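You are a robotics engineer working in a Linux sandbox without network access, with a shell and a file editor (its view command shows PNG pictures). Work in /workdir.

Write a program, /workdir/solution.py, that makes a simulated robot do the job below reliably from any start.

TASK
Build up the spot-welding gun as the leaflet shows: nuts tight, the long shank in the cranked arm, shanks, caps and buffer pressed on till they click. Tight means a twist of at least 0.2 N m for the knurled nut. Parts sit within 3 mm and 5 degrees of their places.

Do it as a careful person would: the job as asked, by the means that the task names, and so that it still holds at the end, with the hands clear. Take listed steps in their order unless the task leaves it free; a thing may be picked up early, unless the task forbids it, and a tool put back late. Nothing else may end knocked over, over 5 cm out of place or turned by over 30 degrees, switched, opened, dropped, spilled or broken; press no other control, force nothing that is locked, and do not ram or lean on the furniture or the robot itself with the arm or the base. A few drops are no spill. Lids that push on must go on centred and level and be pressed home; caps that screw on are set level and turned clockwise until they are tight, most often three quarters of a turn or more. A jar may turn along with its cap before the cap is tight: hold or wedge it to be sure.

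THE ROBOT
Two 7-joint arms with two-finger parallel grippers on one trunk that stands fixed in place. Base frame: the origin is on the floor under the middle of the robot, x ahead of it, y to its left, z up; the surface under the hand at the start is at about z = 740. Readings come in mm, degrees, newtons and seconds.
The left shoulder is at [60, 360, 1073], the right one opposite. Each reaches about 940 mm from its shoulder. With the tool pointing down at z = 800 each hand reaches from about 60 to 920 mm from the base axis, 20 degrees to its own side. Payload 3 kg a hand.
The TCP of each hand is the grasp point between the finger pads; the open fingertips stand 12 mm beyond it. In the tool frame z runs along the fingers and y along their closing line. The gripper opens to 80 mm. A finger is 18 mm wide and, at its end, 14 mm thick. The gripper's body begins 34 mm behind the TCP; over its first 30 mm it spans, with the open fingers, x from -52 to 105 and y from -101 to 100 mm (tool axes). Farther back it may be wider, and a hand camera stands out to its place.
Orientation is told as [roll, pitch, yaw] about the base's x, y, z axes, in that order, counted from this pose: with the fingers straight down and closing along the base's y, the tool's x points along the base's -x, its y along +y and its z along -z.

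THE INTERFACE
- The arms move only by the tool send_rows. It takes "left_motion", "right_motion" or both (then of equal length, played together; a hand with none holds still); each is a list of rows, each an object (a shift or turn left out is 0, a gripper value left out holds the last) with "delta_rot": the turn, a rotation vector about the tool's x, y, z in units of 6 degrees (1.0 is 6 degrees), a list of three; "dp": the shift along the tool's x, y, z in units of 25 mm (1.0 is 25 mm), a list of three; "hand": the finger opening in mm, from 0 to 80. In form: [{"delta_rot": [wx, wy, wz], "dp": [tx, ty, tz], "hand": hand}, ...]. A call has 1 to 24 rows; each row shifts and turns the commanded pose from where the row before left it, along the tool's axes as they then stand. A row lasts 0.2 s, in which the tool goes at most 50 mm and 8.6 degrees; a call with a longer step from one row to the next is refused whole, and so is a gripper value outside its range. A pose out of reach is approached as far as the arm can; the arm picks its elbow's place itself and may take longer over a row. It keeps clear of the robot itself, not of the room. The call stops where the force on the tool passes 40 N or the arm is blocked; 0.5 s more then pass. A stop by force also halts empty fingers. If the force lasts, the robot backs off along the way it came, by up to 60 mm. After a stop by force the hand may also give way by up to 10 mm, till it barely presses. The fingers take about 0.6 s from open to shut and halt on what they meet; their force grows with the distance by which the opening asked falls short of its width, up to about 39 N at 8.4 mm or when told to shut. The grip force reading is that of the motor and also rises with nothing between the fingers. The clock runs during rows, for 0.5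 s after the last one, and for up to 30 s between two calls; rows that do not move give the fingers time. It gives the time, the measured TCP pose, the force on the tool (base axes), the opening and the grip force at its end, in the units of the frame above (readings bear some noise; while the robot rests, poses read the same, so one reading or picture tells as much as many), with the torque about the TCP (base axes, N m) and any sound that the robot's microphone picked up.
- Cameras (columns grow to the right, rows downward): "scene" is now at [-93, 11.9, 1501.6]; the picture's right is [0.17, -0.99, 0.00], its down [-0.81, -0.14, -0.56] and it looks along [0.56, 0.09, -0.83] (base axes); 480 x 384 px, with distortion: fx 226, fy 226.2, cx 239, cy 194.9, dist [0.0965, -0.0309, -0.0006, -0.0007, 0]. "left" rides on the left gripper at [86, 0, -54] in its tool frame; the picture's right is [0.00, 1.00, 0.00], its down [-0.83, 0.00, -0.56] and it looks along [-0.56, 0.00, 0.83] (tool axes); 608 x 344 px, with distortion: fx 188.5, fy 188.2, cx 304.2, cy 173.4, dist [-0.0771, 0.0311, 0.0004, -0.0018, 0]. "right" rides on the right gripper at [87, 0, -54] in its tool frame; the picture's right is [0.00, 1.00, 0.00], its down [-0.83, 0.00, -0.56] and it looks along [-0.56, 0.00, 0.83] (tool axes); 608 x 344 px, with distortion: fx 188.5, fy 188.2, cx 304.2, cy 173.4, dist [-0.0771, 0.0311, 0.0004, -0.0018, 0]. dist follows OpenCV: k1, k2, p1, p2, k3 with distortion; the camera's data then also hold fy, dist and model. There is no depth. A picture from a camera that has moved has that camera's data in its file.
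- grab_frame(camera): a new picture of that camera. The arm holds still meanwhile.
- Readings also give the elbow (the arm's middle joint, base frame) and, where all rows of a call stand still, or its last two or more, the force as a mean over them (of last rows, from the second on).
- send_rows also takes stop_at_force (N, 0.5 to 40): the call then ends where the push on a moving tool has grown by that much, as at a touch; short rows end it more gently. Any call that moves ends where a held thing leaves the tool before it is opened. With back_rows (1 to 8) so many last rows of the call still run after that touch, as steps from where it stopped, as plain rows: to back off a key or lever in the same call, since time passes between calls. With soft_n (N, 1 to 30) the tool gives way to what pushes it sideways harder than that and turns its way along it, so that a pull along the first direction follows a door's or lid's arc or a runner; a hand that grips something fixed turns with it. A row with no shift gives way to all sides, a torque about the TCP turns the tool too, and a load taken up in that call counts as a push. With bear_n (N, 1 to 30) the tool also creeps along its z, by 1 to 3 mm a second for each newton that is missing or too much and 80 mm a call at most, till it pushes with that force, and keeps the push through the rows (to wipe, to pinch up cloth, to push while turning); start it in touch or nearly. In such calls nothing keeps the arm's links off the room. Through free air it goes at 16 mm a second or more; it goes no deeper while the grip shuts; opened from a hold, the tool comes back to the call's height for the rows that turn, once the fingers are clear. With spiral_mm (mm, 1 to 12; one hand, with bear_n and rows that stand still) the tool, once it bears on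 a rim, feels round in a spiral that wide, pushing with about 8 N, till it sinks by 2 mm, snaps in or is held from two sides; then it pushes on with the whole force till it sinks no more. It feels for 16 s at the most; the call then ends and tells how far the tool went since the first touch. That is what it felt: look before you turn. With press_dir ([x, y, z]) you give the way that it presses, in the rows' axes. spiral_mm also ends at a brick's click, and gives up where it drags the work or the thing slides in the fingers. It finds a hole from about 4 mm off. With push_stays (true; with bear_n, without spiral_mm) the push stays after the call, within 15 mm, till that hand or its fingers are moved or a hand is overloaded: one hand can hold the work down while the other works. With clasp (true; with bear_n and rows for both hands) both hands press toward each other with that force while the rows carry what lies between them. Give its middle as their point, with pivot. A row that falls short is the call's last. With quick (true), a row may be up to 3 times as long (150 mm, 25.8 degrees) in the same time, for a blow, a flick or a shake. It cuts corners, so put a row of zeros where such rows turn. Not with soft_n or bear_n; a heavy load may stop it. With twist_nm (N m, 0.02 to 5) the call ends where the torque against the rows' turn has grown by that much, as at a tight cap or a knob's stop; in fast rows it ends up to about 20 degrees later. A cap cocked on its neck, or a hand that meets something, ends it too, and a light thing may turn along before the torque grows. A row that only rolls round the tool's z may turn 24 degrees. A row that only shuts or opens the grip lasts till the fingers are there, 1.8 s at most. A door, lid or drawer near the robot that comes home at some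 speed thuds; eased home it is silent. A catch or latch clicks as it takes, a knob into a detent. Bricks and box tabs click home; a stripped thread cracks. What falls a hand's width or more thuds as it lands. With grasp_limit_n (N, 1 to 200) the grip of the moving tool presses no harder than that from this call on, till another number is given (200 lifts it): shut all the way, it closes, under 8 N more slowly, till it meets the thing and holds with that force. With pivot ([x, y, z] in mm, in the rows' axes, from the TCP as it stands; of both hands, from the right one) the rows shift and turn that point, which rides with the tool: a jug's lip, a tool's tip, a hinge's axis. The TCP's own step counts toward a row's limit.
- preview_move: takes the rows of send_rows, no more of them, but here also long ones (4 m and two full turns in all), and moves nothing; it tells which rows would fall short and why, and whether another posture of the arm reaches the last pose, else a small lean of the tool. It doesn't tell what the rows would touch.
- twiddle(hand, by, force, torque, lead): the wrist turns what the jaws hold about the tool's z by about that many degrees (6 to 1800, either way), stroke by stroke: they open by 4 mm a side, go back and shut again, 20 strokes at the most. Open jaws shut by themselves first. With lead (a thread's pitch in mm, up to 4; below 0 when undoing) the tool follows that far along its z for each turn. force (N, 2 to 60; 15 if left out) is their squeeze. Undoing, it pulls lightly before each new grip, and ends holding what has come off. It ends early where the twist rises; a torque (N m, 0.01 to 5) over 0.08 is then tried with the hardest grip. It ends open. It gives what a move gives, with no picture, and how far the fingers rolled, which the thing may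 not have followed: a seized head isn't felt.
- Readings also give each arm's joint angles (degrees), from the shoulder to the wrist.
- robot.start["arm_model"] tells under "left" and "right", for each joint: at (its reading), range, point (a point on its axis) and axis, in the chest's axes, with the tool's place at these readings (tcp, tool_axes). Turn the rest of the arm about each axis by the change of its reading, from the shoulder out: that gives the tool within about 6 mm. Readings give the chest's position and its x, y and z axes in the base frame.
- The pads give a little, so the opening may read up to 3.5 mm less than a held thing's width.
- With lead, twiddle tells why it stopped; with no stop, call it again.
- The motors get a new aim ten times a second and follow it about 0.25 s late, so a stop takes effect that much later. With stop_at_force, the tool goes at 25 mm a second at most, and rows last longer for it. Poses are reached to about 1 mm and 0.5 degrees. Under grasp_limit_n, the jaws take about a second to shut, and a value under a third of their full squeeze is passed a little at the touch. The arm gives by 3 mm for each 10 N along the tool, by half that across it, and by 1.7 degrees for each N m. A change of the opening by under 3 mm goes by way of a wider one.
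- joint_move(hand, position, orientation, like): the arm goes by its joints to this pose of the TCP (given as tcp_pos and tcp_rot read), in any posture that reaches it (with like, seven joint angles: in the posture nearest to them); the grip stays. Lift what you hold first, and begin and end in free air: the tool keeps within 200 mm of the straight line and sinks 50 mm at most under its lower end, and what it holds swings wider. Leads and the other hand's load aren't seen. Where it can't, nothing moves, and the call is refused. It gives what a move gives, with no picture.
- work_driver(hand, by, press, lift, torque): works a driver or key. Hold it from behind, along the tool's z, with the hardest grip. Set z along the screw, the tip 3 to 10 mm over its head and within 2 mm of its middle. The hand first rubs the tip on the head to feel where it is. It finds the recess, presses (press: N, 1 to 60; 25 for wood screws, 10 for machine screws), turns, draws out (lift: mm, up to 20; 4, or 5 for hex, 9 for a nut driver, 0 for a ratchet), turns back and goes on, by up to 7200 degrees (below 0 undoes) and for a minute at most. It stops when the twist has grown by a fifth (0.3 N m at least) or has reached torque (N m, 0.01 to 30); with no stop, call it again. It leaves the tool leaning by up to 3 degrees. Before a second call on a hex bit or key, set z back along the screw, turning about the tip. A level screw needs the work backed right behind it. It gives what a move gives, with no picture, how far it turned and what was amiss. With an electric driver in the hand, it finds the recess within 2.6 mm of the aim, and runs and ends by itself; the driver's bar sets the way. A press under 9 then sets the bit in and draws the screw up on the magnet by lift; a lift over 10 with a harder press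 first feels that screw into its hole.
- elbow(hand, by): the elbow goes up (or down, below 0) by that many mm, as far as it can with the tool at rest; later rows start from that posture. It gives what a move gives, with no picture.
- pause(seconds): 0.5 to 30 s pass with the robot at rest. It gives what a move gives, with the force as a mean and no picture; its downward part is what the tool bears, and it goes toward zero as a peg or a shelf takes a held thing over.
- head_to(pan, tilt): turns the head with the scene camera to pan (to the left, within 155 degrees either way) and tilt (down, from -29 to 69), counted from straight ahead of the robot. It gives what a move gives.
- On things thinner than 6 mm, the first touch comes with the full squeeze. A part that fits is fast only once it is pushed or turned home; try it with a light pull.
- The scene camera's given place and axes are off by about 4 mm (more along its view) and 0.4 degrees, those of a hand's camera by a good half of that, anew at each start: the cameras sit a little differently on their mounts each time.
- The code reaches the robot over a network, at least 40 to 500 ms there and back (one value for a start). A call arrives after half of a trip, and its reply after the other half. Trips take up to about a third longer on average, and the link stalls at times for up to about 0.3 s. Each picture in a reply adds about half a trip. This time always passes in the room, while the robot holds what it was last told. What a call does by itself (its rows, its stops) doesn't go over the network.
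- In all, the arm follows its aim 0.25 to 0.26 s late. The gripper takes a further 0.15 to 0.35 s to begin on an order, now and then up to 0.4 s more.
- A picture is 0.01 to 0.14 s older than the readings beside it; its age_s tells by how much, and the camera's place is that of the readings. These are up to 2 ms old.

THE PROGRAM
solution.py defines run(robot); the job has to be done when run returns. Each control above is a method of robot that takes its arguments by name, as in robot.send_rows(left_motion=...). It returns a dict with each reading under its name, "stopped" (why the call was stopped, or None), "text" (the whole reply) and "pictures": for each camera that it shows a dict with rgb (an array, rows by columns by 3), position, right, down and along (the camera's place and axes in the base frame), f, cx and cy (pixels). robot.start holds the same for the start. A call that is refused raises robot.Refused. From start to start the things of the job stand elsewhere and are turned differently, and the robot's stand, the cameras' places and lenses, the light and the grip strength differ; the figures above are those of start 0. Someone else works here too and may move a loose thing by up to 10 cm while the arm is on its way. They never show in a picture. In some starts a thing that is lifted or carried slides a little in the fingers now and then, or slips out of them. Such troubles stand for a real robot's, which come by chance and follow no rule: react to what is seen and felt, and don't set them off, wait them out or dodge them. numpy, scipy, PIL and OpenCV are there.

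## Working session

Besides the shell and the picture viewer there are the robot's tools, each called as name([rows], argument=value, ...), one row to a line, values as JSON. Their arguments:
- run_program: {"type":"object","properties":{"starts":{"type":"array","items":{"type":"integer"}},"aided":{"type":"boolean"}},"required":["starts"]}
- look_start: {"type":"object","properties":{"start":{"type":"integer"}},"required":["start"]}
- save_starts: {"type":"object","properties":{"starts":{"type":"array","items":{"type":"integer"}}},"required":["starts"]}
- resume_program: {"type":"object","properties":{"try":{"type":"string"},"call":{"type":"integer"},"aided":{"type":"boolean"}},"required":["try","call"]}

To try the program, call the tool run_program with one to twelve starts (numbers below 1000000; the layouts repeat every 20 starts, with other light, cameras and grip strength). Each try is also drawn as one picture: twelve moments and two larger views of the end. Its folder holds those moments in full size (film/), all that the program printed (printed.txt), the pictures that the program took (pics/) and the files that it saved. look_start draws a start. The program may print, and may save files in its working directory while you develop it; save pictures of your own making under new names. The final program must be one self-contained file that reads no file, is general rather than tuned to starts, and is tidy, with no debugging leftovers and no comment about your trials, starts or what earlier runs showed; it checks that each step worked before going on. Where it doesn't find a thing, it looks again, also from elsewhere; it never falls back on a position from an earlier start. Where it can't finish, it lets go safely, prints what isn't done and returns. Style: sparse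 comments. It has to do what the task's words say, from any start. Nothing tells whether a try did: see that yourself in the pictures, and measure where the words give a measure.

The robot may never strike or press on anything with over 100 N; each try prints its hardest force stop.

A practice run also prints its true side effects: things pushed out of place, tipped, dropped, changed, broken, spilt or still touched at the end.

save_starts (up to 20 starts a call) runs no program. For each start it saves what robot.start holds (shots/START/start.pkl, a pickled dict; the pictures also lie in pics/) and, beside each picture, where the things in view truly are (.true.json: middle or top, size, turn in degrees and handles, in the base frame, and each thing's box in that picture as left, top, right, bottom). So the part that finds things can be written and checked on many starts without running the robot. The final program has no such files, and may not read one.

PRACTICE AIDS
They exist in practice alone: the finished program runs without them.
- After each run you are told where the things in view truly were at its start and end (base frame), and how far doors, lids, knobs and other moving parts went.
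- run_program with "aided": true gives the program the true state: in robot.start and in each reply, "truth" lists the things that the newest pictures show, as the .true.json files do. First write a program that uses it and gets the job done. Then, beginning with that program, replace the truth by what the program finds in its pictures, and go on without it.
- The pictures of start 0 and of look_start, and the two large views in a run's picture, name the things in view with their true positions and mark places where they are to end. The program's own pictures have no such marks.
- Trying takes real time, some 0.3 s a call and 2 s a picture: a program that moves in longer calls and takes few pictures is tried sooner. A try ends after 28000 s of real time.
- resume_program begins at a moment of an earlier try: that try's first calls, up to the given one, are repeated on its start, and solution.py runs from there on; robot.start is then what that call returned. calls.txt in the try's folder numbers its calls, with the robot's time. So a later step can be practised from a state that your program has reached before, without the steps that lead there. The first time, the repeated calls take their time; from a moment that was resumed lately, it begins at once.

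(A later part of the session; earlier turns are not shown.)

```bash
cd /workdir && cat src/a_geom.py src/b_model.py
```

```text
"""Builds up the spot-welding gun in the order of its leaflet. Lengths in mm, angles in degrees."""
import collections
import contextlib
import functools
import itertools
import math
from types import SimpleNamespace

import cv2
import numpy as np
from scipy.spatial import ConvexHull
from scipy.spatial.transform import Rotation

X, Y, Z = np.eye(3)
BENCH_LEVEL = 740


# ---------------------------------------------------------------- poses

def shift(*p):
    T = np.eye(4)
    T[:3, 3] = np.ravel(p)
    return T


def turn(axis, angle=1.0):
    T = np.eye(4)
    T[:3, :3] = Rotation.from_rotvec(np.radians(angle) * np.asarray(axis, float)).as_matrix()
    return T


def twist(v):
    return shift(v[:3]) @ turn(v[3:6])


def inv(T):
    out = np.eye(4)
    out[:3, :3] = T[:3, :3].T
    out[:3, 3] = -T[:3, :3].T @ T[:3, 3]
    return out


def apply(T, P):
    return np.asarray(P, float) @ T[:3, :3].T + T[:3, 3]


def rotvec(T):
    return np.degrees(Rotation.from_matrix(T[:3, :3]).as_rotvec())


def norm(v):
    return np.sqrt(np.einsum('...i,...i', v, v))


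def unit(v):
    return v / np.maximum(norm(v), 1e-9)[..., None]


def sideways(v, axis):
    return v - (v @ axis) * axis


def angle_between(a, b):
    return np.degrees(np.arccos(np.clip(unit(a) @ unit(b), -1, 1)))


def heading(v):
    return np.degrees(np.arctan2(v[1], v[0]))


def wrap(a, period=360):
    return (a + period / 2) % period - period / 2


def turned_about(T, point, axis, angle=1.0):
    return shift(point) @ turn(axis, angle) @ shift(-np.asarray(point, float)) @ T


def between(A, B, t):
    T = A @ turn(rotvec(inv(A) @ B), t)
    T[:3, 3] = (1 - t) * A[:3, 3] + t * B[:3, 3]
    return T


def level_grid(x0, x1, y0, y1, z, step):
    x, y = np.meshgrid(np.arange(x0, x1 + 1e-6, step), np.arange(y0, y1 + 1e-6, step), indexing='ij')
    return np.stack([x, y, np.full_like(x, z)], -1)


# ---------------------------------------------------------------- shapes made of convex solids

def circle(x, y, r, n=24):
    a = (np.arange(n) + 0.5) * 2 * np.pi / n
    return np.c_[x + r * np.cos(a), y + r * np.sin(a)]


def prism(outline, z0, z1):
    return np.vstack([np.c_[outline, np.full(len(outline), z)] for z in (z0, z1)])


def box(x0, x1, y0, y1, z0, z1, r=0):
    corners = itertools.product((x0 + r, x1 - r), (y0 + r, y1 - r))
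    return prism(np.vstack([circle(x, y, r, 16) if r else [(x, y)] for x, y in corners]), z0, z1)


def post(x, y, r, z0, z1):
    return prism(circle(x, y, r), z0, z1)


def lathe(*profile):
    return np.vstack([np.c_[circle(0, 0, r), np.full(24, z)] for r, z in profile])


def rod(a, b, r):
    a, b = np.array(a, float), np.array(b, float)
    w = unit(b - a)
    u = unit(np.cross(w, Z))
    ring = circle(0, 0, r) @ np.array([u, np.cross(w, u)])
    return np.vstack([a + ring, b + ring])


def hole(centre, r, facing=Z):
    """The rim of a bore, as points, tangents and the normal of the face around it."""
    u = unit(np.cross(facing, (0.3, 0.5, 0.7)))
    ring = circle(0, 0, 1, max(16, int(4 * r))) @ np.array([u, np.cross(facing, u)])
    return centre + r * ring, np.cross(facing, ring), np.tile(facing, (len(ring), 1))


def bore(x, y, r, z0, z1):
    return [hole((x, y, z1), r), hole((x, y, z0), r, -Z)]


def outline_mark(corners, spacing=2.5):
    corners = np.array(corners, float)
    P, T = [], []
    for a, b in zip(corners, np.roll(corners, -1, 0)):
        n = int(norm(b - a) / spacing)
        P.append(a + np.outer((np.arange(n) + 0.5) / n, b - a))
        T.append(np.tile(unit(b - a), (n, 1)))
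    return np.vstack(P), np.vstack(T), np.tile(Z, (sum(map(len, P)), 1))


class Solid:
    """A convex hull with its face planes and points sampled along its edges."""

    def __init__(self, points, paint=None, spacing=2.0, edges=True):
        hull = ConvexHull(points)
        self.paint = paint
        self.points = hull.points[hull.vertices]
        self.centre = (self.points.min(0) + self.points.max(0)) / 2
        self.radius = norm(self.points - self.centre).max()
        self.planes = np.unique(hull.equations.round(5), axis=0)
        normals, rows = hull.equations[:, :3], []
        for i, k in itertools.product(range(len(normals)), range(3)):
            j = hull.neighbors[i, k]
            if j > i and normals[i] @ normals[j] < 0.9999:
                a, b = hull.points[np.delete(hull.simplices[i], k)]
                n = max(1, round(norm(b - a) / spacing))
                rest = np.tile(np.r_[unit(b - a), normals[i], normals[j]], (n, 1))
                rows.append(np.c_[a + np.outer((np.arange(n) + 0.5) / n, b - a), rest])
        self.edges = np.vstack(rows)[:None if edges else 0]

    def distance(self, P):
        """Signed distance; outside near a corner it is on the short side."""
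        return (self.planes[:, :3] @ np.reshape(P, (-1, 3)).T + self.planes[:, 3:]).max(0)

    def entry(self, eye, rays):
        """How far each ray from the eye goes before it enters the solid."""
        to_centre = self.centre - eye
        near = np.flatnonzero(rays @ to_centre > np.sqrt(max(to_centre @ to_centre - self.radius ** 2, 0)))
        slope = self.planes[:, :3] @ rays[near].T + 1e-12
        cut = -(self.planes[:, :3] @ eye + self.planes[:, 3] + 0.15)[:, None] / slope
        enter, leave = np.where(slope < 0, cut, 0).max(0), np.where(slope > 0, cut, np.inf).min(0)
        out = np.full(len(rays), np.inf)
        out[near] = np.where(enter < leave, enter, np.inf)
        return out


class Shape:
    def __init__(self, solids, marks=()):
        self.solids = solids
        rows = []
        for s in solids:
            keep = np.ones(len(s.edges), bool)
            for other in solids:
                if other is not s:
                    keep &= other.distance(s.edges[:, :3]) > 0.05
            rows.append(s.edges[keep])
        rows += [np.c_[P, T, N, N] for P, T, N in marks]
        self.P, self.T, self.N1, self.N2 = np.split(np.vstack(rows), 4, axis=1)
        facets = (self.N1 * self.N2).sum(1)
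        self.crease = (facets < 0.6) | (facets > 0.99995)
        self.points = np.vstack([s.points for s in solids])
        self.centre = (self.points.min(0) + self.points.max(0)) / 2
        self.radius = norm(self.points - self.centre).max()

    def distance(self, P):
        return np.min([s.distance(P) for s in self.solids], 0)

    def blocks(self, eye, P):
        rays = unit(P - eye)
        return np.min([s.entry(eye, rays) for s in self.solids], 0) < norm(P - eye)

    def visible_edges(self, eye):
        sight = eye - self.P
        front1, front2 = (np.einsum('ij,ij->i', N, sight) > 0 for N in (self.N1, self.N2))
        index = np.flatnonzero((front1 != front2) | (self.crease & front1))
        return index[~self.blocks(eye, self.P[index])]


class Bulk:
    """Placed convex solids, stacked for quick clearance tests."""

    def __init__(self, placed):
        self.corners = [np.c_[apply(T, s.points), np.ones(len(s.points))] for s, T in placed]
        self.faces = [s.planes @ inv(T) for s, T in placed]
        self.centres = np.array([T @ (*s.centre, 1) for s, T in placed])
        self.radii = np.array([s.radius for s, _ in placed])
        self.points, self.planes = np.vstack(self.corners), np.vstack(self.faces)
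        self.first_plane = np.cumsum([0] + [len(f) for f in self.faces[:-1]])

    def ball_gaps(self, other, T):
        return np.maximum.reduceat(other.centres @ (self.planes @ T).T, self.first_plane, 1) - other.radii[:, None]

    def clearance(self, other, T):
        """A lower bound on the distance to the other bulk at the pose T, up to 25."""
        back, least = inv(T), 25.0
        bounds = np.maximum(self.ball_gaps(other, T).T, other.ball_gaps(self, back))
        for k in np.argsort(bounds, None):
            i, j = divmod(k, len(other.radii))
            if bounds[i, j] >= least or least < -4:
                break
            gap = (other.corners[j] @ (self.faces[i] @ T).T).min(0).max()
            if gap < least:
                least = min(least, max(gap, (self.corners[i] @ (other.faces[j] @ back).T).min(0).max()))
        return least

    def lowest(self, T):
        return float((self.points @ T[2]).min())


# ---------------------------------------------------------------- the things on the bench
# Gun frame: origin on the bench under the pivot post, x toward the transformer, y toward the cylinder.
# Each part goes to its place along its own -z.

STUDS = {'clamp': (-6, -100, 81), 'pivot': (0, 0, 86), 'post': (64, 0, 86), 'terminal': (38, -54, 75)}
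CRANK_STUD = (-59.5, 32)
LINK = (8, 62)
FAR_LUG = (-97.7, 85.9)
PEG = (-44, 66.5)

GUN = Shape([
    Solid(box(-145.5, 169.5, -122, 87, 0, 9), 'steel'),
    Solid(box(-62, 165.5, -117, 83.2, 8, 20.5, 10), 'steel'),
    Solid(box(84, 161, -114, -36, 19, 72, 4), 'steel', edges=False),
    Solid(box(-40, 84.5, -113, -87.3, 19, 35), 'copper'),
    Solid(box(25, 84.5, -66.8, -41.3, 19, 55), 'copper'),
    Solid(box(-50, -34.2, -57.8, -40.2, 19, 55.3), 'white'),
    Solid(box(-135.9, -120.1, -109, -91.2, 8, 37.3), 'white'),
    Solid(box(-135.9, -120.1, 27, 44.8, 8, 37.3), 'white'),
    Solid(post(*LINK, 10.7, 35, 44.3), 'steel'),
    Solid(rod((17, 62, 39), (60, 62, 39), 4), 'steel', edges=False),
    Solid(box(59, 161, 44, 80, 19, 61), 'black', edges=False),
    *[Solid(post(x, 0, 14.7, 19, 29.8), 'steel') for x in (0, 64)],
    *[Solid(post(x, 0, 6, 29, 71), 'steel') for x in (0, 64)],
    *[Solid(post(x, y, 3.8, 31, z), 'steel', edges=False) for x, y, z in STUDS.values()],
    *[Solid(post(x, -100, 3, 31, 66), 'steel', edges=False) for x in (-28, 16)],
    Solid(post(*PEG, 3, 19, 47.5), 'steel', edges=False),
    *[Solid(post(-133.5, y, 7, 8, 14), 'steel', edges=False) for y in (-61, -1)],
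], [outline_mark([(100.8, -93.9, 72.8), (147, -93.9, 72.8), (147, -53.8, 72.8), (100.8, -53.8, 72.8)]),
    hole((*LINK, 44.3), 4.7)])

CRADLES = (-72, -24, 24, 72)
TRAY = Shape([
    Solid(box(-95, 95, -94, 94, 0, 8), 'white'),
    *[Solid(box(x + dx - 1.2, x + dx + 1.2, -84, -37, 7, 11), 'steel', edges=False) for x in CRADLES for dx in (-7, 7)],
    *[Solid(post(x, y, r, 7, z), 'steel', edges=False) for x, y, r, z in
      ((-67, 66, 5.5, 20), (-67, 66, 9, 15), (0, 66, 5.5, 24), (67, 66, 5, 24), (-67, 4, 3.5, 20), (67, 4, 3, 14), (0, 4, 7, 28))],
])

LEAFLET = Shape([Solid([(x, y, z) for x in (-212, 212) for y, z in ((0, 0), (162, 263), (230, 0))])])


def bush_shape(flange, body, bore_r, height):
    return Shape([Solid(post(0, 0, flange, height - 4, height), 'copper'), Solid(post(0, 0, body, 0, height - 3), 'copper')],
                 bore(0, 0, bore_r, 0, height))


def shank_shape(body):
    return Shape([Solid(lathe((4.3, 0), (5.5, 2), (5.6, 16)), 'copper'), Solid(post(0, 0, 8, 15.3, 15.3 + body), 'copper'),
                  Solid(lathe((5.5, 15 + body), (5.4, 21 + body), (4.3, 22.7 + body)), 'copper')])


def three_holes(height):
    return [rim for x, r in ((-22, 3.8), (0, 5), (22, 3.8)) for rim in bore(x, 0, r, 0, height)]


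def shunt_shape():
    path = [(-33, 0), (-55, 0), (-70, 1.5), (-82.5, 6), (-91.5, 14.5), (-96.5, 27), (-97.7, 40), (-97.7, 53)]
    solids = [box(-23, 11.7, -10.8, 10.8, 0, 4.2, 3), box(-108.5, -86.9, 62.9, 97.6, 0, 4.2, 3),
              rod((-19, 0, 7), (-33.5, 0, 7), 7.3), rod((-97.7, 67, 7), (-97.7, 52.5, 7), 7.3)]
    for a, b in zip(np.array(path), path[1:]):
        solids.append(rod((*(a - unit(b - a)), 7), (*(b + unit(b - a)), 7), 6.7))
    return Shape([Solid(s, 'copper') for s in solids], bore(0, 0, 4.8, 0, 4.2) + bore(*FAR_LUG, 4.8, 0, 4.2))


SHAPES = {
    'straight arm': Shape([Solid(box(-32.7, 32.7, -12, 12, 0, 20, 2.5), 'copper'),
                           Solid(rod((-157, 0, 10), (-32, 0, 10), 8), 'copper'),
                           Solid(box(-178.3, -156, -12, 12, 0, 20), 'copper')],
                          three_holes(20) + [hole((-167, 12, 10), 6, Y)]),
    'clamp plate': Shape([Solid(box(-33, 33, -12, 12, 0, 10, 2.5), 'black')], three_holes(10)),
    'nut': Shape([Solid(post(0, 0, 12.6, 5, 14.6), 'brass'), Solid(post(0, 0, 8, 0, 6), 'brass')], bore(0, 0, 4.9, 0, 14.6)),
    'buffer': Shape([Solid(lathe((9, 0), (9, 17), (7, 19)), 'black')], [hole((0, 0, 0), 3.6, -Z), hole((0, 0, 19), 7)]),
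    'washer': Shape([Solid(post(0, 0, 17, 0, 4.8), 'copper')], bore(0, 0, 6.8, 0, 4.8)),
    'sleeve': Shape([Solid(post(0, 0, 9.8, 0, 30), 'grey')], bore(0, 0, 6.6, 0, 30)),
    'cranked arm': Shape([Solid(prism(np.vstack([circle(0, 0, 18.7), circle(-64.8, 36, 14)]), 0, 20), 'silver'),
                          Solid(prism(np.vstack([circle(0, 0, 12.4), circle(*LINK, 12.4)]), 10, 20), 'silver'),
                          Solid(rod((-163, 36, 10), (-66, 36, 10), 8), 'copper'),
                          Solid(box(-184.6, -162, 24, 48, 0, 20), 'copper'),
                          Solid(post(*CRANK_STUD, 3.8, 19, 40), 'steel')],
                         bore(0, 0, 9.6, 0, 20) + bore(*LINK, 6.5, 10, 20) + [hole((-173, 24, 10), 6, -Y)]),
    'large bush': bush_shape(15, 8.7, 6.4, 24),
    'small bush': bush_shape(10, 5.7, 4.5, 14),
    'pin': Shape([Solid(post(0, 0, 9, 27.5, 38), 'red'), Solid(post(0, 0, 3.9, 0, 28), 'steel')]),
    'side plate': Shape([Solid(prism(np.vstack([circle(-32, 0, 16), circle(32, 0, 16)]), 0, 9.8), 'green')],
                        bore(-32, 0, 6.5, 0, 9.8) + bore(32, 0, 6.5, 0, 9.8)),
    'shunt': shunt_shape(),
    'short shank': shank_shape(14.6),
    'long shank': shank_shape(28.6),
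    'cap': Shape([Solid(lathe((8, 0), (8, 13), (7.4, 16.5), (5.8, 19.7), (3, 22.3)), 'copper')], [hole((0, 0, 0), 5.8, -Z)]),
}


def finger_solids(gap):
    solids = []
    for side in (-1, 1):
        def section(half, inner, outer, z):
            return [(x, side * (gap / 2 + y), z) for x in (-half, half) for y in (inner, outer)]
        solids.append(section(9, 0, 14, 12) + section(9, 0, 15, -5))
        solids.append(section(9, 6, 15, -4) + section(10.5, 12, 27, -30) + section(10.5, 12, 27, -35))
        solids.append(section(10.5, 0, 27, -26) + section(10.5, 0, 27, -35))
    return [Solid(np.array(s, float), edges=False) for s in solids]


HAND_BODY = [Solid(s, edges=False) for s in (
    np.vstack([box(-19, 19, -90, 90, -35, -34), box(-24, 24, -103, 103, -55, -50), box(-32, 32, -103, 103, -130, -100)]),
    box(-54, -20, -22, 22, -92, -37),
    np.array([(x, y, z) for y in (-24, 24) for x, z in ((20, -80), (20, -110), (74, -50), (92, -42), (113, -74), (95, -100))]),
    post(0, 0, 62, -300, -125),
)]
```

```bash
cd /workdir && cat src/c_view.py src/d_arm.py
```

```text
# ---------------------------------------------------------------- pictures and model fitting

PAINTS = [None, 'bench', 'steel', 'white', 'silver', 'grey', 'black', 'copper', 'brass', 'red', 'green']


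@functools.cache
def lens_rays(size, f, c, dist):
    """The direction of every second pixel, in the camera's frame."""
    uv = np.stack(np.meshgrid(np.arange(0.5, size[0], 2), np.arange(0.5, size[1], 2)), -1).reshape(-1, 1, 2)
    K = np.array([[f[0], 0, c[0]], [0, f[1], c[1]], [0, 0, 1]])
    xy = cv2.undistortPointsIter(uv, K, np.array(dist), None, None, (3, 30, 1e-6))[:, 0]
    return unit(np.c_[xy, np.ones(len(xy))])


class View:
    """A picture with its camera. `mount` corrects the camera's given pose."""

    def __init__(self, pic, mount=None, masks=()):
        self.img = cv2.GaussianBlur(np.asarray(pic['rgb'], np.float32), (0, 0), 0.6)
        self.size = np.array(self.img.shape[1::-1])
        self.f = np.array([pic['f'], pic.get('fy', pic['f'])], float)
        self.c = np.array([pic['cx'], pic['cy']], float)
        self.dist = np.array(pic.get('dist', np.zeros(5)), float)
        u, _, v = np.linalg.svd(np.array([pic['right'], pic['down'], pic['along']], float).T)
        self.given = shift(pic['position'])
        self.given[:3, :3] = u @ v
        self.T = self.given if mount is None else self.given @ mount
        self.masks = list(masks)
        self.balance = self.depth = self.expected = None

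    @property
    def eye(self):
        return self.T[:3, 3]

    def pixels(self, C):
        """Pixels of points given in the camera's frame."""
        depth = np.maximum(C[..., 2], 0.2 * norm(C))
        k1, k2, p1, p2, k3 = self.dist.tolist()
        x, y = C[..., 0] / depth, C[..., 1] / depth
        r2 = np.minimum(x * x + y * y, 4.5)
        g = 1 + r2 * (k1 + r2 * (k2 + r2 * k3)) + 2 * (p1 * y + p2 * x)
        return np.stack([(x * g + p2 * r2) * self.f[0] + self.c[0], (y * g + p1 * r2) * self.f[1] + self.c[1]], -1)

    def project(self, P):
        return self.pixels(apply(inv(self.T), P))

    def expect(self, things):
        """Draws the known things, to tell for each pixel how far off they are and of what paint."""
        rays = lens_rays(*map(tuple, (self.size, self.f, self.c, self.dist)))
        depth = (BENCH_LEVEL - self.eye[2]) / np.minimum(rays @ self.T[2, :3], -0.01)
        paint = np.full(len(rays), PAINTS.index('bench'), np.uint8)
        for shape, T in self.masks + list(things):
            seat = inv(T) @ self.T
            to_centre = apply(inv(seat), shape.centre)
            near = np.flatnonzero(rays @ to_centre > np.sqrt(max(to_centre @ to_centre - shape.radius ** 2, 0))
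                                  - 1e3 * (norm(to_centre) < shape.radius))
            turned = rays[near] @ seat[:3, :3].T
            for solid in shape.solids:
                entry = solid.entry(seat[:3, 3], turned)
                paint[near[entry < depth[near]]] = PAINTS.index(solid.paint)
                depth[near] = np.minimum(depth[near], entry)
        self.depth, self.expected = (cv2.resize(a.reshape(self.size[1] // 2, -1), self.size, interpolation=cv2.INTER_NEAREST)
                                     for a in (depth.astype(np.float32), paint))
        return self

    def window(self, low, high):
        cut = np.s_[low[1]:high[1], low[0]:high[0]]
        return SimpleNamespace(img=self.img[cut], depth=self.depth[cut], expected=self.expected[cut], balance=self.balance)

    def sample(self, uv, img=None):
        uv = np.asarray(uv, np.float32)
        img = self.img if img is None else img
        count = uv.size // 2
        flat = np.resize(uv, (count // 1024 + 1, min(count + 1, 1024), 2))
        out = cv2.remap(img, flat, None, cv2.INTER_LINEAR, borderMode=cv2.BORDER_REPLICATE)
        return out.reshape((-1,) + img.shape[2:])[:count].reshape(uv.shape[:-1] + img.shape[2:])

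    def holds(self, uv, border=3):
        inside = (uv > border) & (uv < self.size - 1 - border)
        return inside[..., 0] & inside[..., 1]

    def sees(self, P, others=(), border=3):
        """Which points lie in the picture with none of the (shape, pose) pairs in front of them."""
        uv = self.project(P)
        ok = self.holds(uv, border) & ((P - self.eye) @ self.T[:3, 2] > 10)
        if self.depth is not None:
            ok &= norm(P - self.eye) < self.sample(uv, self.depth) + 4
        for shape, T in list(others) + (self.masks if self.depth is None else []):
            if ok.any():
                back = inv(T)
                ok[ok] = ~shape.blocks(apply(back, self.eye), apply(back, P[ok]))
        return ok

    def edge_profiles(self, P, T, reach):
        """Colour contrast across the model's edges, at half-pixel steps out to +-reach."""
        uv = self.project(P)
        along = unit(self.project(P + 0.2 * T) - uv)
        across = along[:, ::-1] * (1, -1)
        steps = np.arange(-2 * reach - 2, 2 * reach + 3) / 2
        line = uv[:, None] + steps[:, None] * across[:, None]
        colour = np.mean([self.sample(line + k * along[:, None]) for k in (-1, 0, 1)], 0)
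        slope = norm(colour[:, 2:] - colour[:, :-2])
        return uv, across, steps[1:-1], slope, slope / (norm(colour.mean(1))[:, None] + 40)

    def find_edges(self, P, T, reach):
        """For each model edge point: the pixel of the likeliest picture edge, its normal and a weight."""
        uv, across, steps, slope, contrast = self.edge_profiles(P, T, reach)
        peak = (slope[:, 1:-1] >= slope[:, :-2]) & (slope[:, 1:-1] > slope[:, 2:])
        strength = contrast[:, 1:-1] / (contrast[:, 1:-1] + 0.12) * peak
        k = (strength * np.exp(-0.5 * (steps[1:-1] / reach) ** 2)).argmax(1)
        i = np.arange(len(P))
        a, b, c = slope[i, k], slope[i, k + 1], slope[i, k + 2]
        offset = steps[k + 1] + 0.25 * np.clip((a - c) / np.minimum(a - 2 * b + c, -1e-6), -1, 1)
        return uv + offset[:, None] * across, across, np.maximum(strength[i, k] - 0.1, 0)


def seen_edges(view, shape, T, others=(), most=350):
    index = shape.visible_edges(apply(inv(T), view.eye))
    index = index[view.sees(apply(T, shape.P[index]), others)]
    return index[np.linspace(0, len(index) - 1, min(most, len(index))).astype(int)]


def align(scene, spread, reaches, others=()):
    """Fits parameters so that model edges fall on picture edges.

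    scene(x) lists (view, camera pose, shape, pose); spread is the prior's width for each parameter.
    """
    x = np.zeros(len(spread))
    prior = np.diag(1 / np.asarray(spread, float) ** 2)
    for reach in reaches:
        found = []
        for view, camera, shape, T in scene(x):
            view.T = camera
            index = seen_edges(view, shape, T, others)
            edges = len(index) and view.find_edges(apply(T, shape.P[index]), shape.T[index] @ T[:3, :3].T, reach)
            found.append((index, edges))
        if sum(len(index) for index, _ in found) < 10:
            break

        def misfit(x):
            return np.concatenate([((view.pixels(apply(inv(camera) @ T, shape.P[index])) - e[0]) * e[1]).sum(1)
                                   for (view, camera, shape, T), (index, e) in zip(scene(x), found) if e])

        weight = np.concatenate([e[2] for _, e in found if e])
        r = misfit(x)
        J = np.transpose([(misfit(x + 0.01 * d) - r) / 0.01 for d in np.eye(len(x))])
        step = np.zeros(len(x))
        for _ in range(6):
            w = weight / (1 + ((r + J @ step) / (0.3 * reach)) ** 2)
            step = -np.linalg.solve(J.T @ (J * w[:, None]) + prior, J.T @ (w * r) + prior @ x)
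        x = x + step
    return x


def fit(views, shape, T, spread, reaches=(4, 3, 2, 1.5, 1.5), others=(), about=None):
    """Refines a pose. spread: the doubt in x, y, z and in the turns about them; 0 keeps one fixed."""
    spread = np.asarray(spread, float)
    free = np.flatnonzero(spread)
    frame = shift(apply(T, shape.centre)) if about is None else about
    local = inv(frame) @ T

    def posed(x):
        v = np.zeros(6)
        v[free] = x
        return frame @ twist(v) @ local

    return posed(align(lambda x: [(v, v.T, shape, posed(x)) for v in views], spread[free], reaches, others))


def edge_score(views, shape, T, others=()):
    """The share of the model's edges that the pictures confirm, and how many were in sight."""
    hits = []
    for view in views:
        index = seen_edges(view, shape, T, others)
        if len(index):
            P = apply(T, shape.P[index])
            uv, across, weight = view.find_edges(P, shape.T[index] @ T[:3, :3].T, 2)
            hits.append(np.minimum(weight / 0.25, 1) * np.exp(-(norm(uv - view.project(P)) / 0.9) ** 2))
    return (np.concatenate(hits).mean(), sum(map(len, hits))) if hits else (0.0, 0)


# ---------------------------------------------------------------- the arms

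DOWN = turn(Y, 180)
CAMERA = np.array([86.0, 0, -54])
SIGHT = np.array([-0.37, 0, 0.93])


def tool_pose(position, yaw=0, pitch=0):
    return shift(position) @ turn(Z, yaw) @ turn(Y, pitch) @ DOWN


@functools.cache
def hand_shape(gap):
    return Shape(finger_solids(gap) + HAND_BODY[:1])


@functools.cache
def hand_bulk(gap):
    return Bulk([(s, np.eye(4)) for s in (finger_solids(gap) if gap is not None else []) + HAND_BODY])


def eased(pose, step):
    """Poses along a way, slow at both ends and at most a step or 8 degrees apart."""
    probe = [pose(t) for t in np.linspace(0, 1, 9)]
    steps = [inv(a) @ b for a, b in zip(probe, probe[1:])]
    n = int(8 * max(max(norm(s[:3, 3]) / step, norm(rotvec(s)) / 8) for s in steps)) + 1
    shares = np.cumsum([0.5] + [1] * (n - 1) + [0.5]) / n if n > 1 else [1]
    return [pose(t) for t in shares]


def straight(A, B, step):
    return eased(lambda t: between(A, B, t), step)


class Arm:
    def __init__(self, robot, name):
        self.robot, self.name = robot, name
        self.side = 1 if name == 'left' else -1
        self.shoulder = np.array(robot.start['chest position']) + (60, 360 * self.side, 0)
        self.mount, self.bias = np.eye(4), np.zeros(3)
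        self.offsets = []
        self.balance = None
        self.parked = False
        self.load = None
        self.mishaps = []
        self.sounds = ''
        self.note(robot.start)
        self.aim = self.pose

    def note(self, reply):
        self.reply = reply
        self.pose = shift(reply[self.name + '_tcp_pos'] + self.bias)
        self.pose[:3, :3] = Rotation.from_euler('xyz', reply[self.name + '_tcp_rot'], degrees=True).as_matrix() @ DOWN[:3, :3]
        self.gap = reply[self.name + '_finger_gap']
        self.force = np.array(reply[self.name + '_force'])
        self.joints = np.array(reply[self.name + '_joint angles'])
        self.sounds += str(reply.get('heard') or '')
        return reply

    def rebase(self, offset, views):
        """Shifts this arm's readings, so that both arms agree on where things are."""
        self.bias = self.bias + offset
        self.aim, self.pose = shift(offset) @ self.aim, shift(offset) @ self.pose
        for view in views:
            view.T, view.tool = shift(offset) @ view.T, shift(offset) @ view.tool
            view.masks = [(shape, view.tool) for shape, _ in view.masks]

    def call(self, control, **arguments):
        self.note(getattr(self.robot, control)(hand=self.name, **arguments))
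        self.aim = self.pose
        return self.reply

    def posture(self, T):
        """With the elbow up: the wrist's distance from the shoulder, and the hand's roll."""
        ahead, side, axis = T[:3, :3].T
        flange = T[:3, 3] - 207 * axis - self.shoulder
        forearm = flange * (1, 1, 0)
        for _ in range(3):
            back = forearm @ axis * axis - forearm
            x, y, z = (flange + 88 / math.hypot(*back, 1e-6) * back).tolist()
            distance, level = math.hypot(x, y, z), math.hypot(x, y, 1e-6)
            d = min(max(distance, 70), 719)
            dip = math.acos((d * d + 392.8 ** 2 - 326.6 ** 2) / (2 * d * 392.8)) + 0.211 - math.atan2(z, level)
            forearm = np.array([math.cos(dip) * x / level, math.cos(dip) * y / level, -math.sin(dip)])
        return distance, wrap(math.degrees(math.atan2(side @ back, ahead @ back)) + 45 * self.side) - 45 * self.side

    def strain(self, T):
        """0 for an easy pose, up to 1 at the limits of the arm; above 1 it is out of reach."""
        distance, roll = self.posture(T)
        return max(0, (distance - 620) / 82, (300 - distance) / 65, (abs(roll + 45 * self.side) - 110) / 38)

    def awkwardness(self, T):
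        """A cost for a rolled wrist, and for poses like those in which something went wrong before."""
        alike = sum(norm(T[:3, 3] - M[:3, 3]) < 20 and np.trace(T[:3, :3].T @ M[:3, :3]) > 2.8 for M in self.mishaps)
        return 0.3 * (self.posture(T)[1] / 90) ** 2 + 2 * alike

    def polar(self, T):
        """Radius and heading from the shoulder, and the hand's yaw, counted so that the wrist can follow it."""
        d = T[:3, 3] - self.shoulder
        yaw = heading(T[:3, 1]) - 90
        return np.array([norm(d[:2]), heading(d), heading(d) + wrap(yaw - heading(d) + 45 * self.side) - 45 * self.side])

    def arc(self, A, B, inward=0):
        """The tool's poses on a swing about the shoulder, as a function of the share of the way."""
        a, b = self.polar(A), self.polar(B)
        A0, B0 = turn(Z, -a[2]) @ A, turn(Z, -b[2]) @ B

        def pose(t):
            radius, bearing, yaw = a + t * (b - a) - (inward * np.sin(np.pi * t), 0, 0)
            T = turn(Z, yaw) @ between(A0, B0, t)
            T[:2, 3] = apply(turn(Z, bearing), radius * X)[:2] + self.shoulder[:2]
            return T
        return pose

    def send(self, path, gap=None, **options):
        """Plays one row for each tool pose of the path."""
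        for i in range(0, len(path), 24):
            rows = []
            for T in path[i:i + 24]:
                step = inv(self.aim) @ T
                rows.append({'dp': (step[:3, 3] / 25).round(5).tolist(), 'delta_rot': (rotvec(step) / 6).round(5).tolist()})
                if gap is not None:
                    rows[-1]['hand'] = float(np.clip(gap, 0, 80))
                self.aim = T
            self.note(self.robot.send_rows(**{self.name + '_motion': rows}, **options))
            if self.reply['stopped'] or 'bear_n' in options or 'soft_n' in options:
                self.aim = self.pose
            if self.reply['stopped']:
                return False
        return True

    def line(self, goal, step=30, gap=None, **options):
        return self.send(straight(self.aim, goal, step), gap, **options)

    def nudge(self, offset, **options):
        return self.line(shift(offset) @ self.aim, **options)

    def feel(self, offset, force=5, pace=3):
        """Goes by the offset or up to a touch, and tells how much of the way is left. A touch has to recur to count."""
        goal = shift(offset) @ self.aim
        for _ in range(4):
            before = self.pose[:3, 3]
            if self.line(goal, pace, stop_at_force=force):
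                return 0
            left = (goal[:3, 3] - self.pose[:3, 3]) @ unit(np.asarray(offset, float))
            if left < 1.5 or norm(self.pose[:3, 3] - before) < 2:
                break
        return left

    def corrected(self, goal, point, offset):
        """The command, moved by the offset and turned about the tool's point toward the goal."""
        return shift(offset) @ turned_about(self.aim, apply(self.aim, point), rotvec(goal @ inv(self.pose)), 0.55)

    def settle(self, goal, within=0.4, point=(0, 0, 0), axis=Z):
        """Steps on until the readings, not only the command, put the tool's point at the goal across the axis."""
        for _ in range(6):
            error = apply(goal, point) - apply(self.pose, point)
            if norm(error - 0.7 * (error @ axis) * axis) < within and norm(rotvec(goal @ inv(self.pose))) < 2.5 * within:
                break
            self.line(self.corrected(goal, point, 0.7 * error))

    def steer(self, goal, point, axis, force, pace=1.5):
        """Goes down the axis to the goal or a touch, in stages that follow the readings and yield to side forces."""
        rest = self.force
        for _ in range(30):
            push = sideways(self.force - rest, axis)
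            goal = shift(0.1 * push * (norm(push) > 2)) @ goal
            error, before = apply(goal, point) - apply(self.pose, point), apply(self.pose, point)
            if error @ axis > -0.8 or (self.force - rest) @ axis > force + 3:
                break
            stage = 0.7 * sideways(error, axis) + max(error @ axis, -4) * axis
            free = self.line(self.corrected(goal, point, stage), pace, stop_at_force=force)
            if not free and (before - apply(self.pose, point)) @ axis < 1.2:
                break

    def grip(self, gap):
        for _ in range(3):
            if self.send([self.aim] * 2, gap) or self.gap > gap - 2 > 0:
                break

    def look(self):
        pic = self.robot.grab_frame(camera=self.name)['pictures'][self.name]
        view = View({**pic, 'position': pic['position'] + self.bias}, self.mount)
        self.offsets.append(inv(view.given) @ self.pose)
        # The camera's place is steadier than the tool's reading, so the tool's pose is taken from it.
        offset = shift(np.median([T[:3, 3] for T in self.offsets], 0))
        offset[:3, :3] = Rotation.from_matrix([T[:3, :3] for T in self.offsets]).mean().as_matrix()
        view.tool = view.given @ offset
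        view.masks = [(hand_shape(round(self.gap) + 1), view.tool)]
        view.arm, view.balance = self, self.balance
        return view
```

```bash
cd /workdir && cat src/e_plan.py src/f_move.py
```

```text
# ---------------------------------------------------------------- the bench and the ways to take hold of things

def at(x, y, z, yaw=0):
    return shift(x, y, z) @ turn(Z, yaw)


def across(angle):
    return turn(Z, angle)[:3, 0]


# Where a part is pinched: the point, the closing line (None on a round part), the width there,
# how far the fingertips may go past the point, and a cost for the less handy ones.
HOLDS = {
    'straight arm': [((x, 0, 10), Y, 16, 7, abs(x + 65) / 20) for x in (-65, -50, -80, -95)],
    'clamp plate': [((x, 0, 5), Y, 24, 4, abs(x) / 12) for x in (0, -12, 12, -22, 22)] + [((0, 0, 5), X, 66, 4, 2)],
    'nut': [((0, 0, 10), None, 25.2, 6, 0), ((0, 0, 11.5), None, 25.2, 3, 2)],
    'buffer': [((0, 0, 11), None, 18, 7, 0), ((0, 0, 13), None, 18, 4, 1.5), ((0, 0, 5), None, 18, 4, 3)],
    'washer': [((0, 0, 2.4), None, 34, 2, 0)],
    'sleeve': [((0, 0, 21), None, 19.6, 8, 0), ((0, 0, 25), None, 19.6, 4, 1.5)],
    'cranked arm': [((*s * across(151)[:2], 10), across(61), 37.4 - s / 8, 7, abs(s - 48) / 10) for s in (48, 41, 56)],
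    'large bush': [((0, 0, 22), None, 30, 4, 0), ((0, 0, 5), None, 17.4, 4, 2)],
    'small bush': [((0, 0, 12), None, 20, 4, 0), ((0, 0, 2), None, 11.4, 3, 3)],
    'pin': [((0, 0, 33), None, 18, 4, 0)],
    'side plate': [((x, 0, 5), Y, 32, 4, abs(x) / 12) for x in (0, -12, 12, -24, 24)],
    'shunt': [((-87, 10.3, 7), across(46), 14, 5.5, 0), ((-76, 3.7, 7), across(70), 14, 5.5, 0.5),
              ((-94, 20.7, 7), across(22), 14, 5.5, 0.5)],
    'short shank': [((0, 0, 27), None, 16, 4, 0)],
    'long shank': [((0, 0, 33), None, 16, 4, 0)],
    'cap': [((0, 0, 11), None, 16, 4, 0)],
}
ROUND = {name for name, holds in HOLDS.items() if holds[0][1] is None}
TWO_WAY = {'clamp plate', 'side plate'}
# The tilts at which a part can lie, the handiest first.
RESTS = {'nut': (0, 90, 180), 'buffer': (0, 90, 180), 'sleeve': (0, 90), 'large bush': (0, 73, 180), 'small bush': (0, 67, 180),
         'pin': (0, 85, 180), 'short shank': (90,), 'long shank': (90,), 'cap': (90, 0, 180)}
# How far over its seat a part may be let go.
DROPS = {'washer': (0, 8, 14), 'sleeve': (0, 6), 'large bush': (3,), 'small bush': (3,), 'pin': (1,)}
PITCHES = (0, 10, -10, 18, -18, 25, -25, 32, -31, 39, -36, 45, 52)


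class Part:
    def __init__(self, name, pose):
        self.name, self.shape, self.pose = name, SHAPES[name], pose
        self.step = None
        self.just_found = False

    @property
    def centre(self):
        return apply(self.pose, self.shape.centre)

    @property
    def floor(self):
        return apply(self.pose, self.shape.points)[:, 2].min()

    @property
    def lying(self):
        return self.name in ROUND and abs(self.pose[2, 2]) < 0.8

    def overlaps(self, other):
        return any(b.shape.distance(apply(inv(b.pose) @ a.pose, [s.centre for s in a.shape.solids])).min() < 2
                   for a, b in ((self, other), (other, self)))


@functools.cache
def part_bulk(name):
    return Bulk([(s, np.eye(4)) for s in SHAPES[name].solids])


class Bench:
    def __init__(self, gun, tray, leaflet):
        self.gun, self.tray, self.leaflet = gun, tray, leaflet
        self.outline, self.parts = None, []

    def things(self, without=None):
        fixed = [(GUN, self.gun), (TRAY, self.tray), (LEAFLET, self.leaflet)]
        return fixed + [(p.shape, p.pose) for p in self.parts if p is not without]

    def loose(self, name=None):
        return [p for p in self.parts if p.step is None and name in (None, p.name)]

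    def fitted(self, name):
        return next(p for p in self.parts if p.step and p.name == name)

    def seat(self, step):
        T = (self.gun if step.host == 'gun' else self.fitted(step.host).pose) @ step.seat
        if step.name == 'shunt':
            terminal = apply(self.gun, (*STUDS['terminal'][:2], 55))
            T = at(*terminal, heading(apply(T, (*FAR_LUG, 0)) - terminal) - heading(FAR_LUG))
        return T

    def move_host(self, host, pose):
        host.pose = pose
        for part in self.parts:
            if part.step and part.step.host == host.name:
                part.pose = self.seat(part.step)

    def obstacles(self, near, reach, without=None, above=0):
        """The solids within reach of a point that stand higher than a level."""
        placed = [(s, T) for shape, T in self.things(without) for s in shape.solids
                  if norm(apply(T, s.centre) - near) < reach + s.radius and apply(T, s.points)[:, 2].max() > above]
        return Bulk(placed or [(LEAFLET.solids[0], self.leaflet)])

    def margin(self, part, T):
        """How far inside the bench's edges the part would be."""
        return -self.outline.distance(apply(T, part.shape.points)).max()

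    @contextlib.contextmanager
    def supposing(self, part, pose):
        before, part.pose = part.pose, pose
        yield
        part.pose = before


def spun_to(pose, direction):
    """The pose of a round part, turned about its own axis till its y lies toward the direction."""
    return pose @ turn(Z, heading(direction @ pose[:3, :3]) - 90)


def on_bench(shape, T, level=BENCH_LEVEL):
    return shift(0, 0, level - apply(T, shape.points)[:, 2].min()) @ T


def crowding(clearance, least=1.0):
    return np.inf if clearance < least else 4 * (max(0, 9 - clearance) / 8) ** 2


def effort(arm, T):
    strain = arm.strain(T)
    return np.inf if strain > 1 else 3 * strain ** 2


def cheapest(options, count=None):
    return sorted((o for o in options if o[0] < np.inf), key=lambda o: o[0])[:count]


class Grip:
    """One way to take a part: the tool's pose, the opening on the way in, and the part's pose in the tool."""

    def __init__(self, arm, part, pose, tool, width, cost):
        self.arm, self.part, self.tool, self.width, self.cost = arm, part, tool, width, cost
        self.held = inv(tool) @ (spun_to(pose, tool[:3, 1]) if part.name in ROUND else pose)
        self.key = arm.name, (self.held * (20, 20, 20, 0.5)).round().astype(int).tobytes()
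        self.opening = self.quality = None


def grip_poses(part, pose, point, closing):
    """The tool's poses with its fingers on either side of the point, and the cost of their lean."""
    axis = pose[:3, 2]
    if closing is not None:
        yaws = heading(pose[:3, :3] @ closing) + np.array([-90, 90])
    else:
        yaws = heading(axis) + np.array([0, 180]) if part.lying else range(0, 360, 15)
    for yaw, pitch, roll in itertools.product(yaws, PITCHES, (0, 6, -6, 11, -11) if part.lying else (0,)):
        yield turned_about(tool_pose(point, yaw, pitch), point, axis, roll), (pitch / 28) ** 2 + 0.3 * (pitch < 0) + abs(roll) / 8


def grips(arms, part):
    poses, floor = [part.pose], part.floor
    if part.name == 'sleeve' and part.lying:
        poses.append(turned_about(part.pose, part.centre, Z, 180))
    for pose, (point, closing, width, past, cost) in itertools.product(poses, HOLDS[part.name]):
        for tool, lean in grip_poses(part, pose, apply(pose, point), closing):
            corner = 9 * abs(tool[2, 0]) + (width / 2 + 18) * abs(tool[2, 1])
            depth = min(past, (tool[2, 3] - floor - 0.7 - corner) / -tool[2, 2])
            if depth > (2 if part.lying else -1):
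                tool = tool @ shift(0, 0, depth - 12)
                for arm in arms:
                    total = cost + lean + (past - depth) / 4 + effort(arm, tool) + arm.awkwardness(tool)
                    if total < np.inf:
                        yield Grip(arm, part, pose, tool, width, total)


def room_cost(around, floor, tool, width, slack):
    """The cost of the hand's nearness to other things, and the widest of the openings that is safe there."""
    best = np.inf, width + slack[-1]
    if hand_bulk(None).lowest(tool) > floor + 3:
        for extra in slack:
            cost = crowding(around.clearance(hand_bulk(round(width + extra)), tool)) + (slack[0] - extra) / 6
            best = min(best, (cost, width + extra))
            if cost < 0.5:
                break
    return best


def grip_room(around, grip):
    part = grip.part
    if part.name in ROUND and hand_bulk(round(grip.width + 2)).clearance(part_bulk(part.name), grip.held) < 0.3:
        return np.inf
    cost, grip.opening = room_cost(around, part.floor, grip.tool, grip.width, (14, 9, 5))
    return cost


def free_grips(bench, arms, part):
    """The grips that have room, with their costs, roughly the best first."""
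    around = bench.obstacles(part.centre, 260, part, part.floor + 1)
    for grip in sorted(grips(arms, part), key=lambda g: g.cost):
        cost = grip.cost + grip_room(around, grip)
        if cost < np.inf:
            yield cost, grip


def best_way_in(grip, held, target, around):
    """The cost of bringing the held part to its place, the part's pose there, and how far over it to let go."""
    name, options, best = grip.part.name, [], (np.inf, None, 0)
    for spin in range(0, 360, 15) if name in ROUND else (0, 180) if name in TWO_WAY else (0,):
        tool = target @ turn(Z, spin) @ inv(held)
        lean = angle_between(tool[:3, 2], -Z)
        if lean < 70 and abs(tool[2, 1]) < 0.55:
            options.append((effort(grip.arm, tool) + (lean / 40) ** 2 + 6 * abs(tool[2, 1]) + grip.arm.awkwardness(tool), tool))
    for (cost, tool), drop in itertools.product(cheapest(options), DROPS.get(name, (0,))):
        if cost + drop / 8 < best[0]:
            cost += drop / 8 + room_cost(around, BENCH_LEVEL, shift(0, 0, drop + 2) @ tool, grip.width, (7,))[0] / 2
            if cost < best[0]:
                best = cost, tool @ held, drop
    return best


def plan_direct(bench, arms, part, target, bound=np.inf):
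    """The cost of the best grip that both lifts the part and brings it to the target, and that grip."""
    here = bench.obstacles(part.centre, 260, part, part.floor + 1)
    there = bench.obstacles(target[:3, 3], 330, part)
    ways, best = {}, (bound, None)
    for grip in sorted(grips(arms, part), key=lambda g: g.cost):
        if grip.cost >= best[0]:
            break
        if grip.key not in ways:
            ways[grip.key] = best_way_in(grip, grip.held, target, there)[0]
        if grip.cost + ways[grip.key] < best[0]:
            best = min(best, (grip.cost + ways[grip.key] + grip_room(here, grip), grip), key=lambda o: o[0])
    return best if best[1] else (np.inf, None)


def set_downs(name, width, held):
    """How the held part can be set on the bench: the cost, its pose when let go, and the pose it comes to rest in."""
    shape, options = SHAPES[name], []
    for rank, rest in enumerate(RESTS.get(name, (0,))[:2]):
        leeway = 0 if name not in ROUND or (name, rest) == ('pin', 0) else 32 if rest else 18
        for side, off in itertools.product((1, -1), range(-leeway, leeway + 1, 2)):
            T = on_bench(shape, turn(Y, side * (rest + off)) @ shift(-shape.centre))
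            tool = T @ inv(held)
            body = hand_bulk(None).lowest(tool) - BENCH_LEVEL
            if body > 3.5 and hand_bulk(round(width + 8)).lowest(tool) > BENCH_LEVEL + 0.3:
                cost = 9 * rank + (off / 12) ** 2 + crowding(body) / 2 + 2 * (1 + tool[2, 2])
                options.append((cost, T, on_bench(shape, turn(Y, side * rest) @ shift(-shape.centre))))
    return cheapest(options, 1)


def free_spots(bench, arms, part, near):
    P = level_grid(200, 900, -600, 800, BENCH_LEVEL + 4, 25).reshape(-1, 3)
    room = np.min([shape.distance(apply(inv(T), P)) for shape, T in bench.things(part)] + [-bench.outline.distance(P)], 0)
    need = min(part.shape.radius, 50) + 22
    options = [(sum(min(effort(arm, tool_pose(p)), 4) for arm in arms) + norm(p - near) / 250 + 4 * need / r, p)
               for p, r in zip(P, room) if r > need]
    spots = []
    for _, p in cheapest(options):
        if all(norm(p - q) > 45 for q in spots):
            spots.append(p)
    return [p * (1, 1, 0) for p in spots]


def best_set_down(bench, arms, grip, held, target, onward):
    """A free spot for the held part: the cost, its pose when let go and at rest. onward() rates the pose at rest."""
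    part, options = grip.part, []
    around = bench.obstacles(target[:3, 3], 2000, part)
    for cost, T, rest in set_downs(part.name, grip.width, held):
        for rank, spot in enumerate(free_spots(bench, arms, part, target[:3, 3])):
            placings = [at(*spot, yaw) for yaw in range(0, 360, 30)]
            placings = cheapest((effort(grip.arm, S @ T @ inv(held)) + grip.arm.awkwardness(S @ T @ inv(held)), S) for S in placings)
            roomy = [(c, S) for c, S in placings if bench.margin(part, S @ T) > 18 and around.clearance(part_bulk(part.name), S @ T) > 15
                     and around.clearance(hand_bulk(round(grip.width + 14)), S @ T @ inv(held)) > 8]
            for c, S in roomy[:1] if part.name in ROUND and rest[2, 2] > 0.9 else roomy[::3]:
                with bench.supposing(part, S @ rest):
                    options.append((cost + c + rank / 10 + onward(), S @ T, S @ rest))
            if len(cheapest(options)) >= 4 or len(options) > 24:
                break
    return min(options + [(np.inf, None, None)], key=lambda o: o[0])


def anywhere(bench, arms, grip):
    """A pose for the held part on a free spot, with the hand upright."""
    tools = [tool_pose(spot, yaw) for spot in free_spots(bench, arms, grip.part, grip.arm.pose[:3, 3])[:5] for yaw in range(0, 360, 30)]
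    around = bench.obstacles(tools[0][:3, 3], 2000, grip.part)
    poses = [on_bench(grip.part.shape, tool @ grip.held) for tool in tools]
    return min(poses, key=lambda T: effort(grip.arm, T @ inv(grip.held)) + max(0, 12 - bench.margin(grip.part, T))
               + max(0, 12 - around.clearance(part_bulk(grip.part.name), T))
               + max(0, 8 - around.clearance(hand_bulk(round(grip.width + 14)), T @ inv(grip.held))))


def grip_cost(bench, arms, part):
    return min([cost for cost, _ in itertools.islice(free_grips(bench, arms, part), 6)] + [np.inf])


def onward_cost(bench, arms, part, target):
    """What it takes to go on from where the part lies; one on its side may have to be stood up first."""
    cost = plan_direct(bench, arms, part, target, 20)[0]
    return min(cost, 14 + grip_cost(bench, arms, part)) if part.lying else cost


def plan_relay(bench, arms, part, target):
    """The cost of the best grip for setting the part down the right way up and in easier reach, and that grip."""
    seen, options = {}, []
    for cost, grip in free_grips(bench, arms, part):
        if grip.key not in seen:
            seen[grip.key] = set_downs(part.name, grip.width, grip.held)
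        options += [(cost + way[0], cost, grip) for way in seen[grip.key]]
    for _, cost, grip in cheapest(options, 3):
        cost += best_set_down(bench, arms, grip, grip.held, target, lambda: onward_cost(bench, arms, part, target))[0]
        if cost < np.inf:
            return cost, grip
    return np.inf, None


def plan_drag(bench, arms, part, target):
    """For a part that lies too tight for the fingers: the cost, arm, tool pose and shift to slide it out by a fingertip."""
    around = bench.obstacles(part.centre, 420, part, part.floor + 1)
    point = apply(part.pose, HOLDS[part.name][0][0]) if part.name not in ROUND else part.centre
    top = 200 - min(s.entry(apply(inv(part.pose), point + (6, 0, 200)), -part.pose[2:3, :3])[0] for s in part.shape.solids) + point[2]
    presses = []
    for arm, yaw, pitch in itertools.product(arms, range(0, 360, 15), (0, 12, -12, 22, -22, 32)):
        tool = tool_pose((*point[:2], top + 9 * abs(np.sin(np.radians(pitch)))), yaw, pitch) @ shift(0, 0, -12)
        cost = effort(arm, tool) + arm.awkwardness(tool) + (pitch / 20) ** 2
        if cost < np.inf:
            presses.append((cost + room_cost(around, part.floor, tool, 0, (2,))[0], arm, tool))
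    ways = heading(part.pose[:3, 2]) + np.array([0, 180]) if part.lying else range(0, 360, 30)
    start, options = min(around.clearance(part_bulk(part.name), part.pose), 8), []
    for way in ways:
        usable = cheapest(presses, 25)
        for length in range(15, 211, 15):
            move = shift(length * across(way))
            usable = [(c, arm, tool) for c, arm, tool in usable
                      if arm.strain(move @ tool) < 1 and around.clearance(hand_bulk(2), move @ tool) > 1]
            room = around.clearance(part_bulk(part.name), move @ part.pose)
            if not usable or room < start - 1.5 or bench.margin(part, move @ part.pose) < 15:
                break
            if length % 30 == 0:
                with bench.supposing(part, move @ part.pose):
                    cost = grip_cost(bench, arms, part)
                options.append((usable[0][0] + cost + length / 60 + crowding(room / 2, -5), *usable[0][1:], move))
                if cost < 1.5:
                    break
    return min(options + [(np.inf,)], key=lambda o: o[0])


def at_height(T, z):
    return shift(0, 0, z - T[2, 3]) @ T


def route(bench, arm, goal, gap):
    """A way up, round and down to the goal that keeps the hand and its load clear of everything."""
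    start, load = arm.aim, arm.load
    around = bench.obstacles(goal[:3, 3], 2000, load and load.part)
    moving = [(s, np.eye(4)) for s in finger_solids(gap) + HAND_BODY]
    moving = Bulk(moving + ([(s, load.held) for s in load.part.shape.solids] if load else []))
    best = -np.inf, None
    for height, inward in sorted(itertools.product((70, 100, 135, 170, 230, 320, 400), (0, 60, 120, -60)),
                                 key=lambda o: o[0] + 1.5 * abs(o[1])):
        A, B = (at_height(T, max(T[2, 3], BENCH_LEVEL + height)) for T in (start, goal))
        swing = eased(arm.arc(A, B, inward), 42)
        room = min(min(around.clearance(moving, T), moving.lowest(T) - BENCH_LEVEL - 15) for T in [A] + swing)
        room -= 100 * max(0, max(map(arm.strain, swing)) - max(0.9, arm.strain(start), arm.strain(goal)))
        if room > best[0]:
            rise = straight(start, A, 30) if A[2, 3] > start[2, 3] + 1 else []
            sink = straight(B, goal, 30) if B[2, 3] > goal[2, 3] + 1 else []
            best = room, rise + swing + sink
        if room > 18:
            break
    return best[1]


def vantage(bench, arm, point, distance, swing=0):
    """The cost and pose for a look at a point, from the shoulder's side or swung round from there."""
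    wish = heading(point - arm.shoulder) + swing
    options = []
    for turned, pitch, farther in itertools.product(range(-180, 180, 30), (0, 15, 30), (0, 50)):
        T = tool_pose(point, wish + turned, pitch) @ shift(-CAMERA - (distance + farther) * SIGHT)
        options.append((2 * effort(arm, T) + abs(turned) / 60 + pitch / 20 + farther / 40, T))
    around = bench.obstacles(point, 500)
    for cost, T in sorted(options, key=lambda o: o[0]):
        if cost < np.inf and around.clearance(hand_bulk(80), T) > 20:
            eye = apply(T, CAMERA)
            if not GUN.blocks(apply(inv(bench.gun), eye), apply(inv(bench.gun), [point + 12 * Z]))[0] or point[2] > BENCH_LEVEL + 30:
                return cost, T
    return np.inf, None
```

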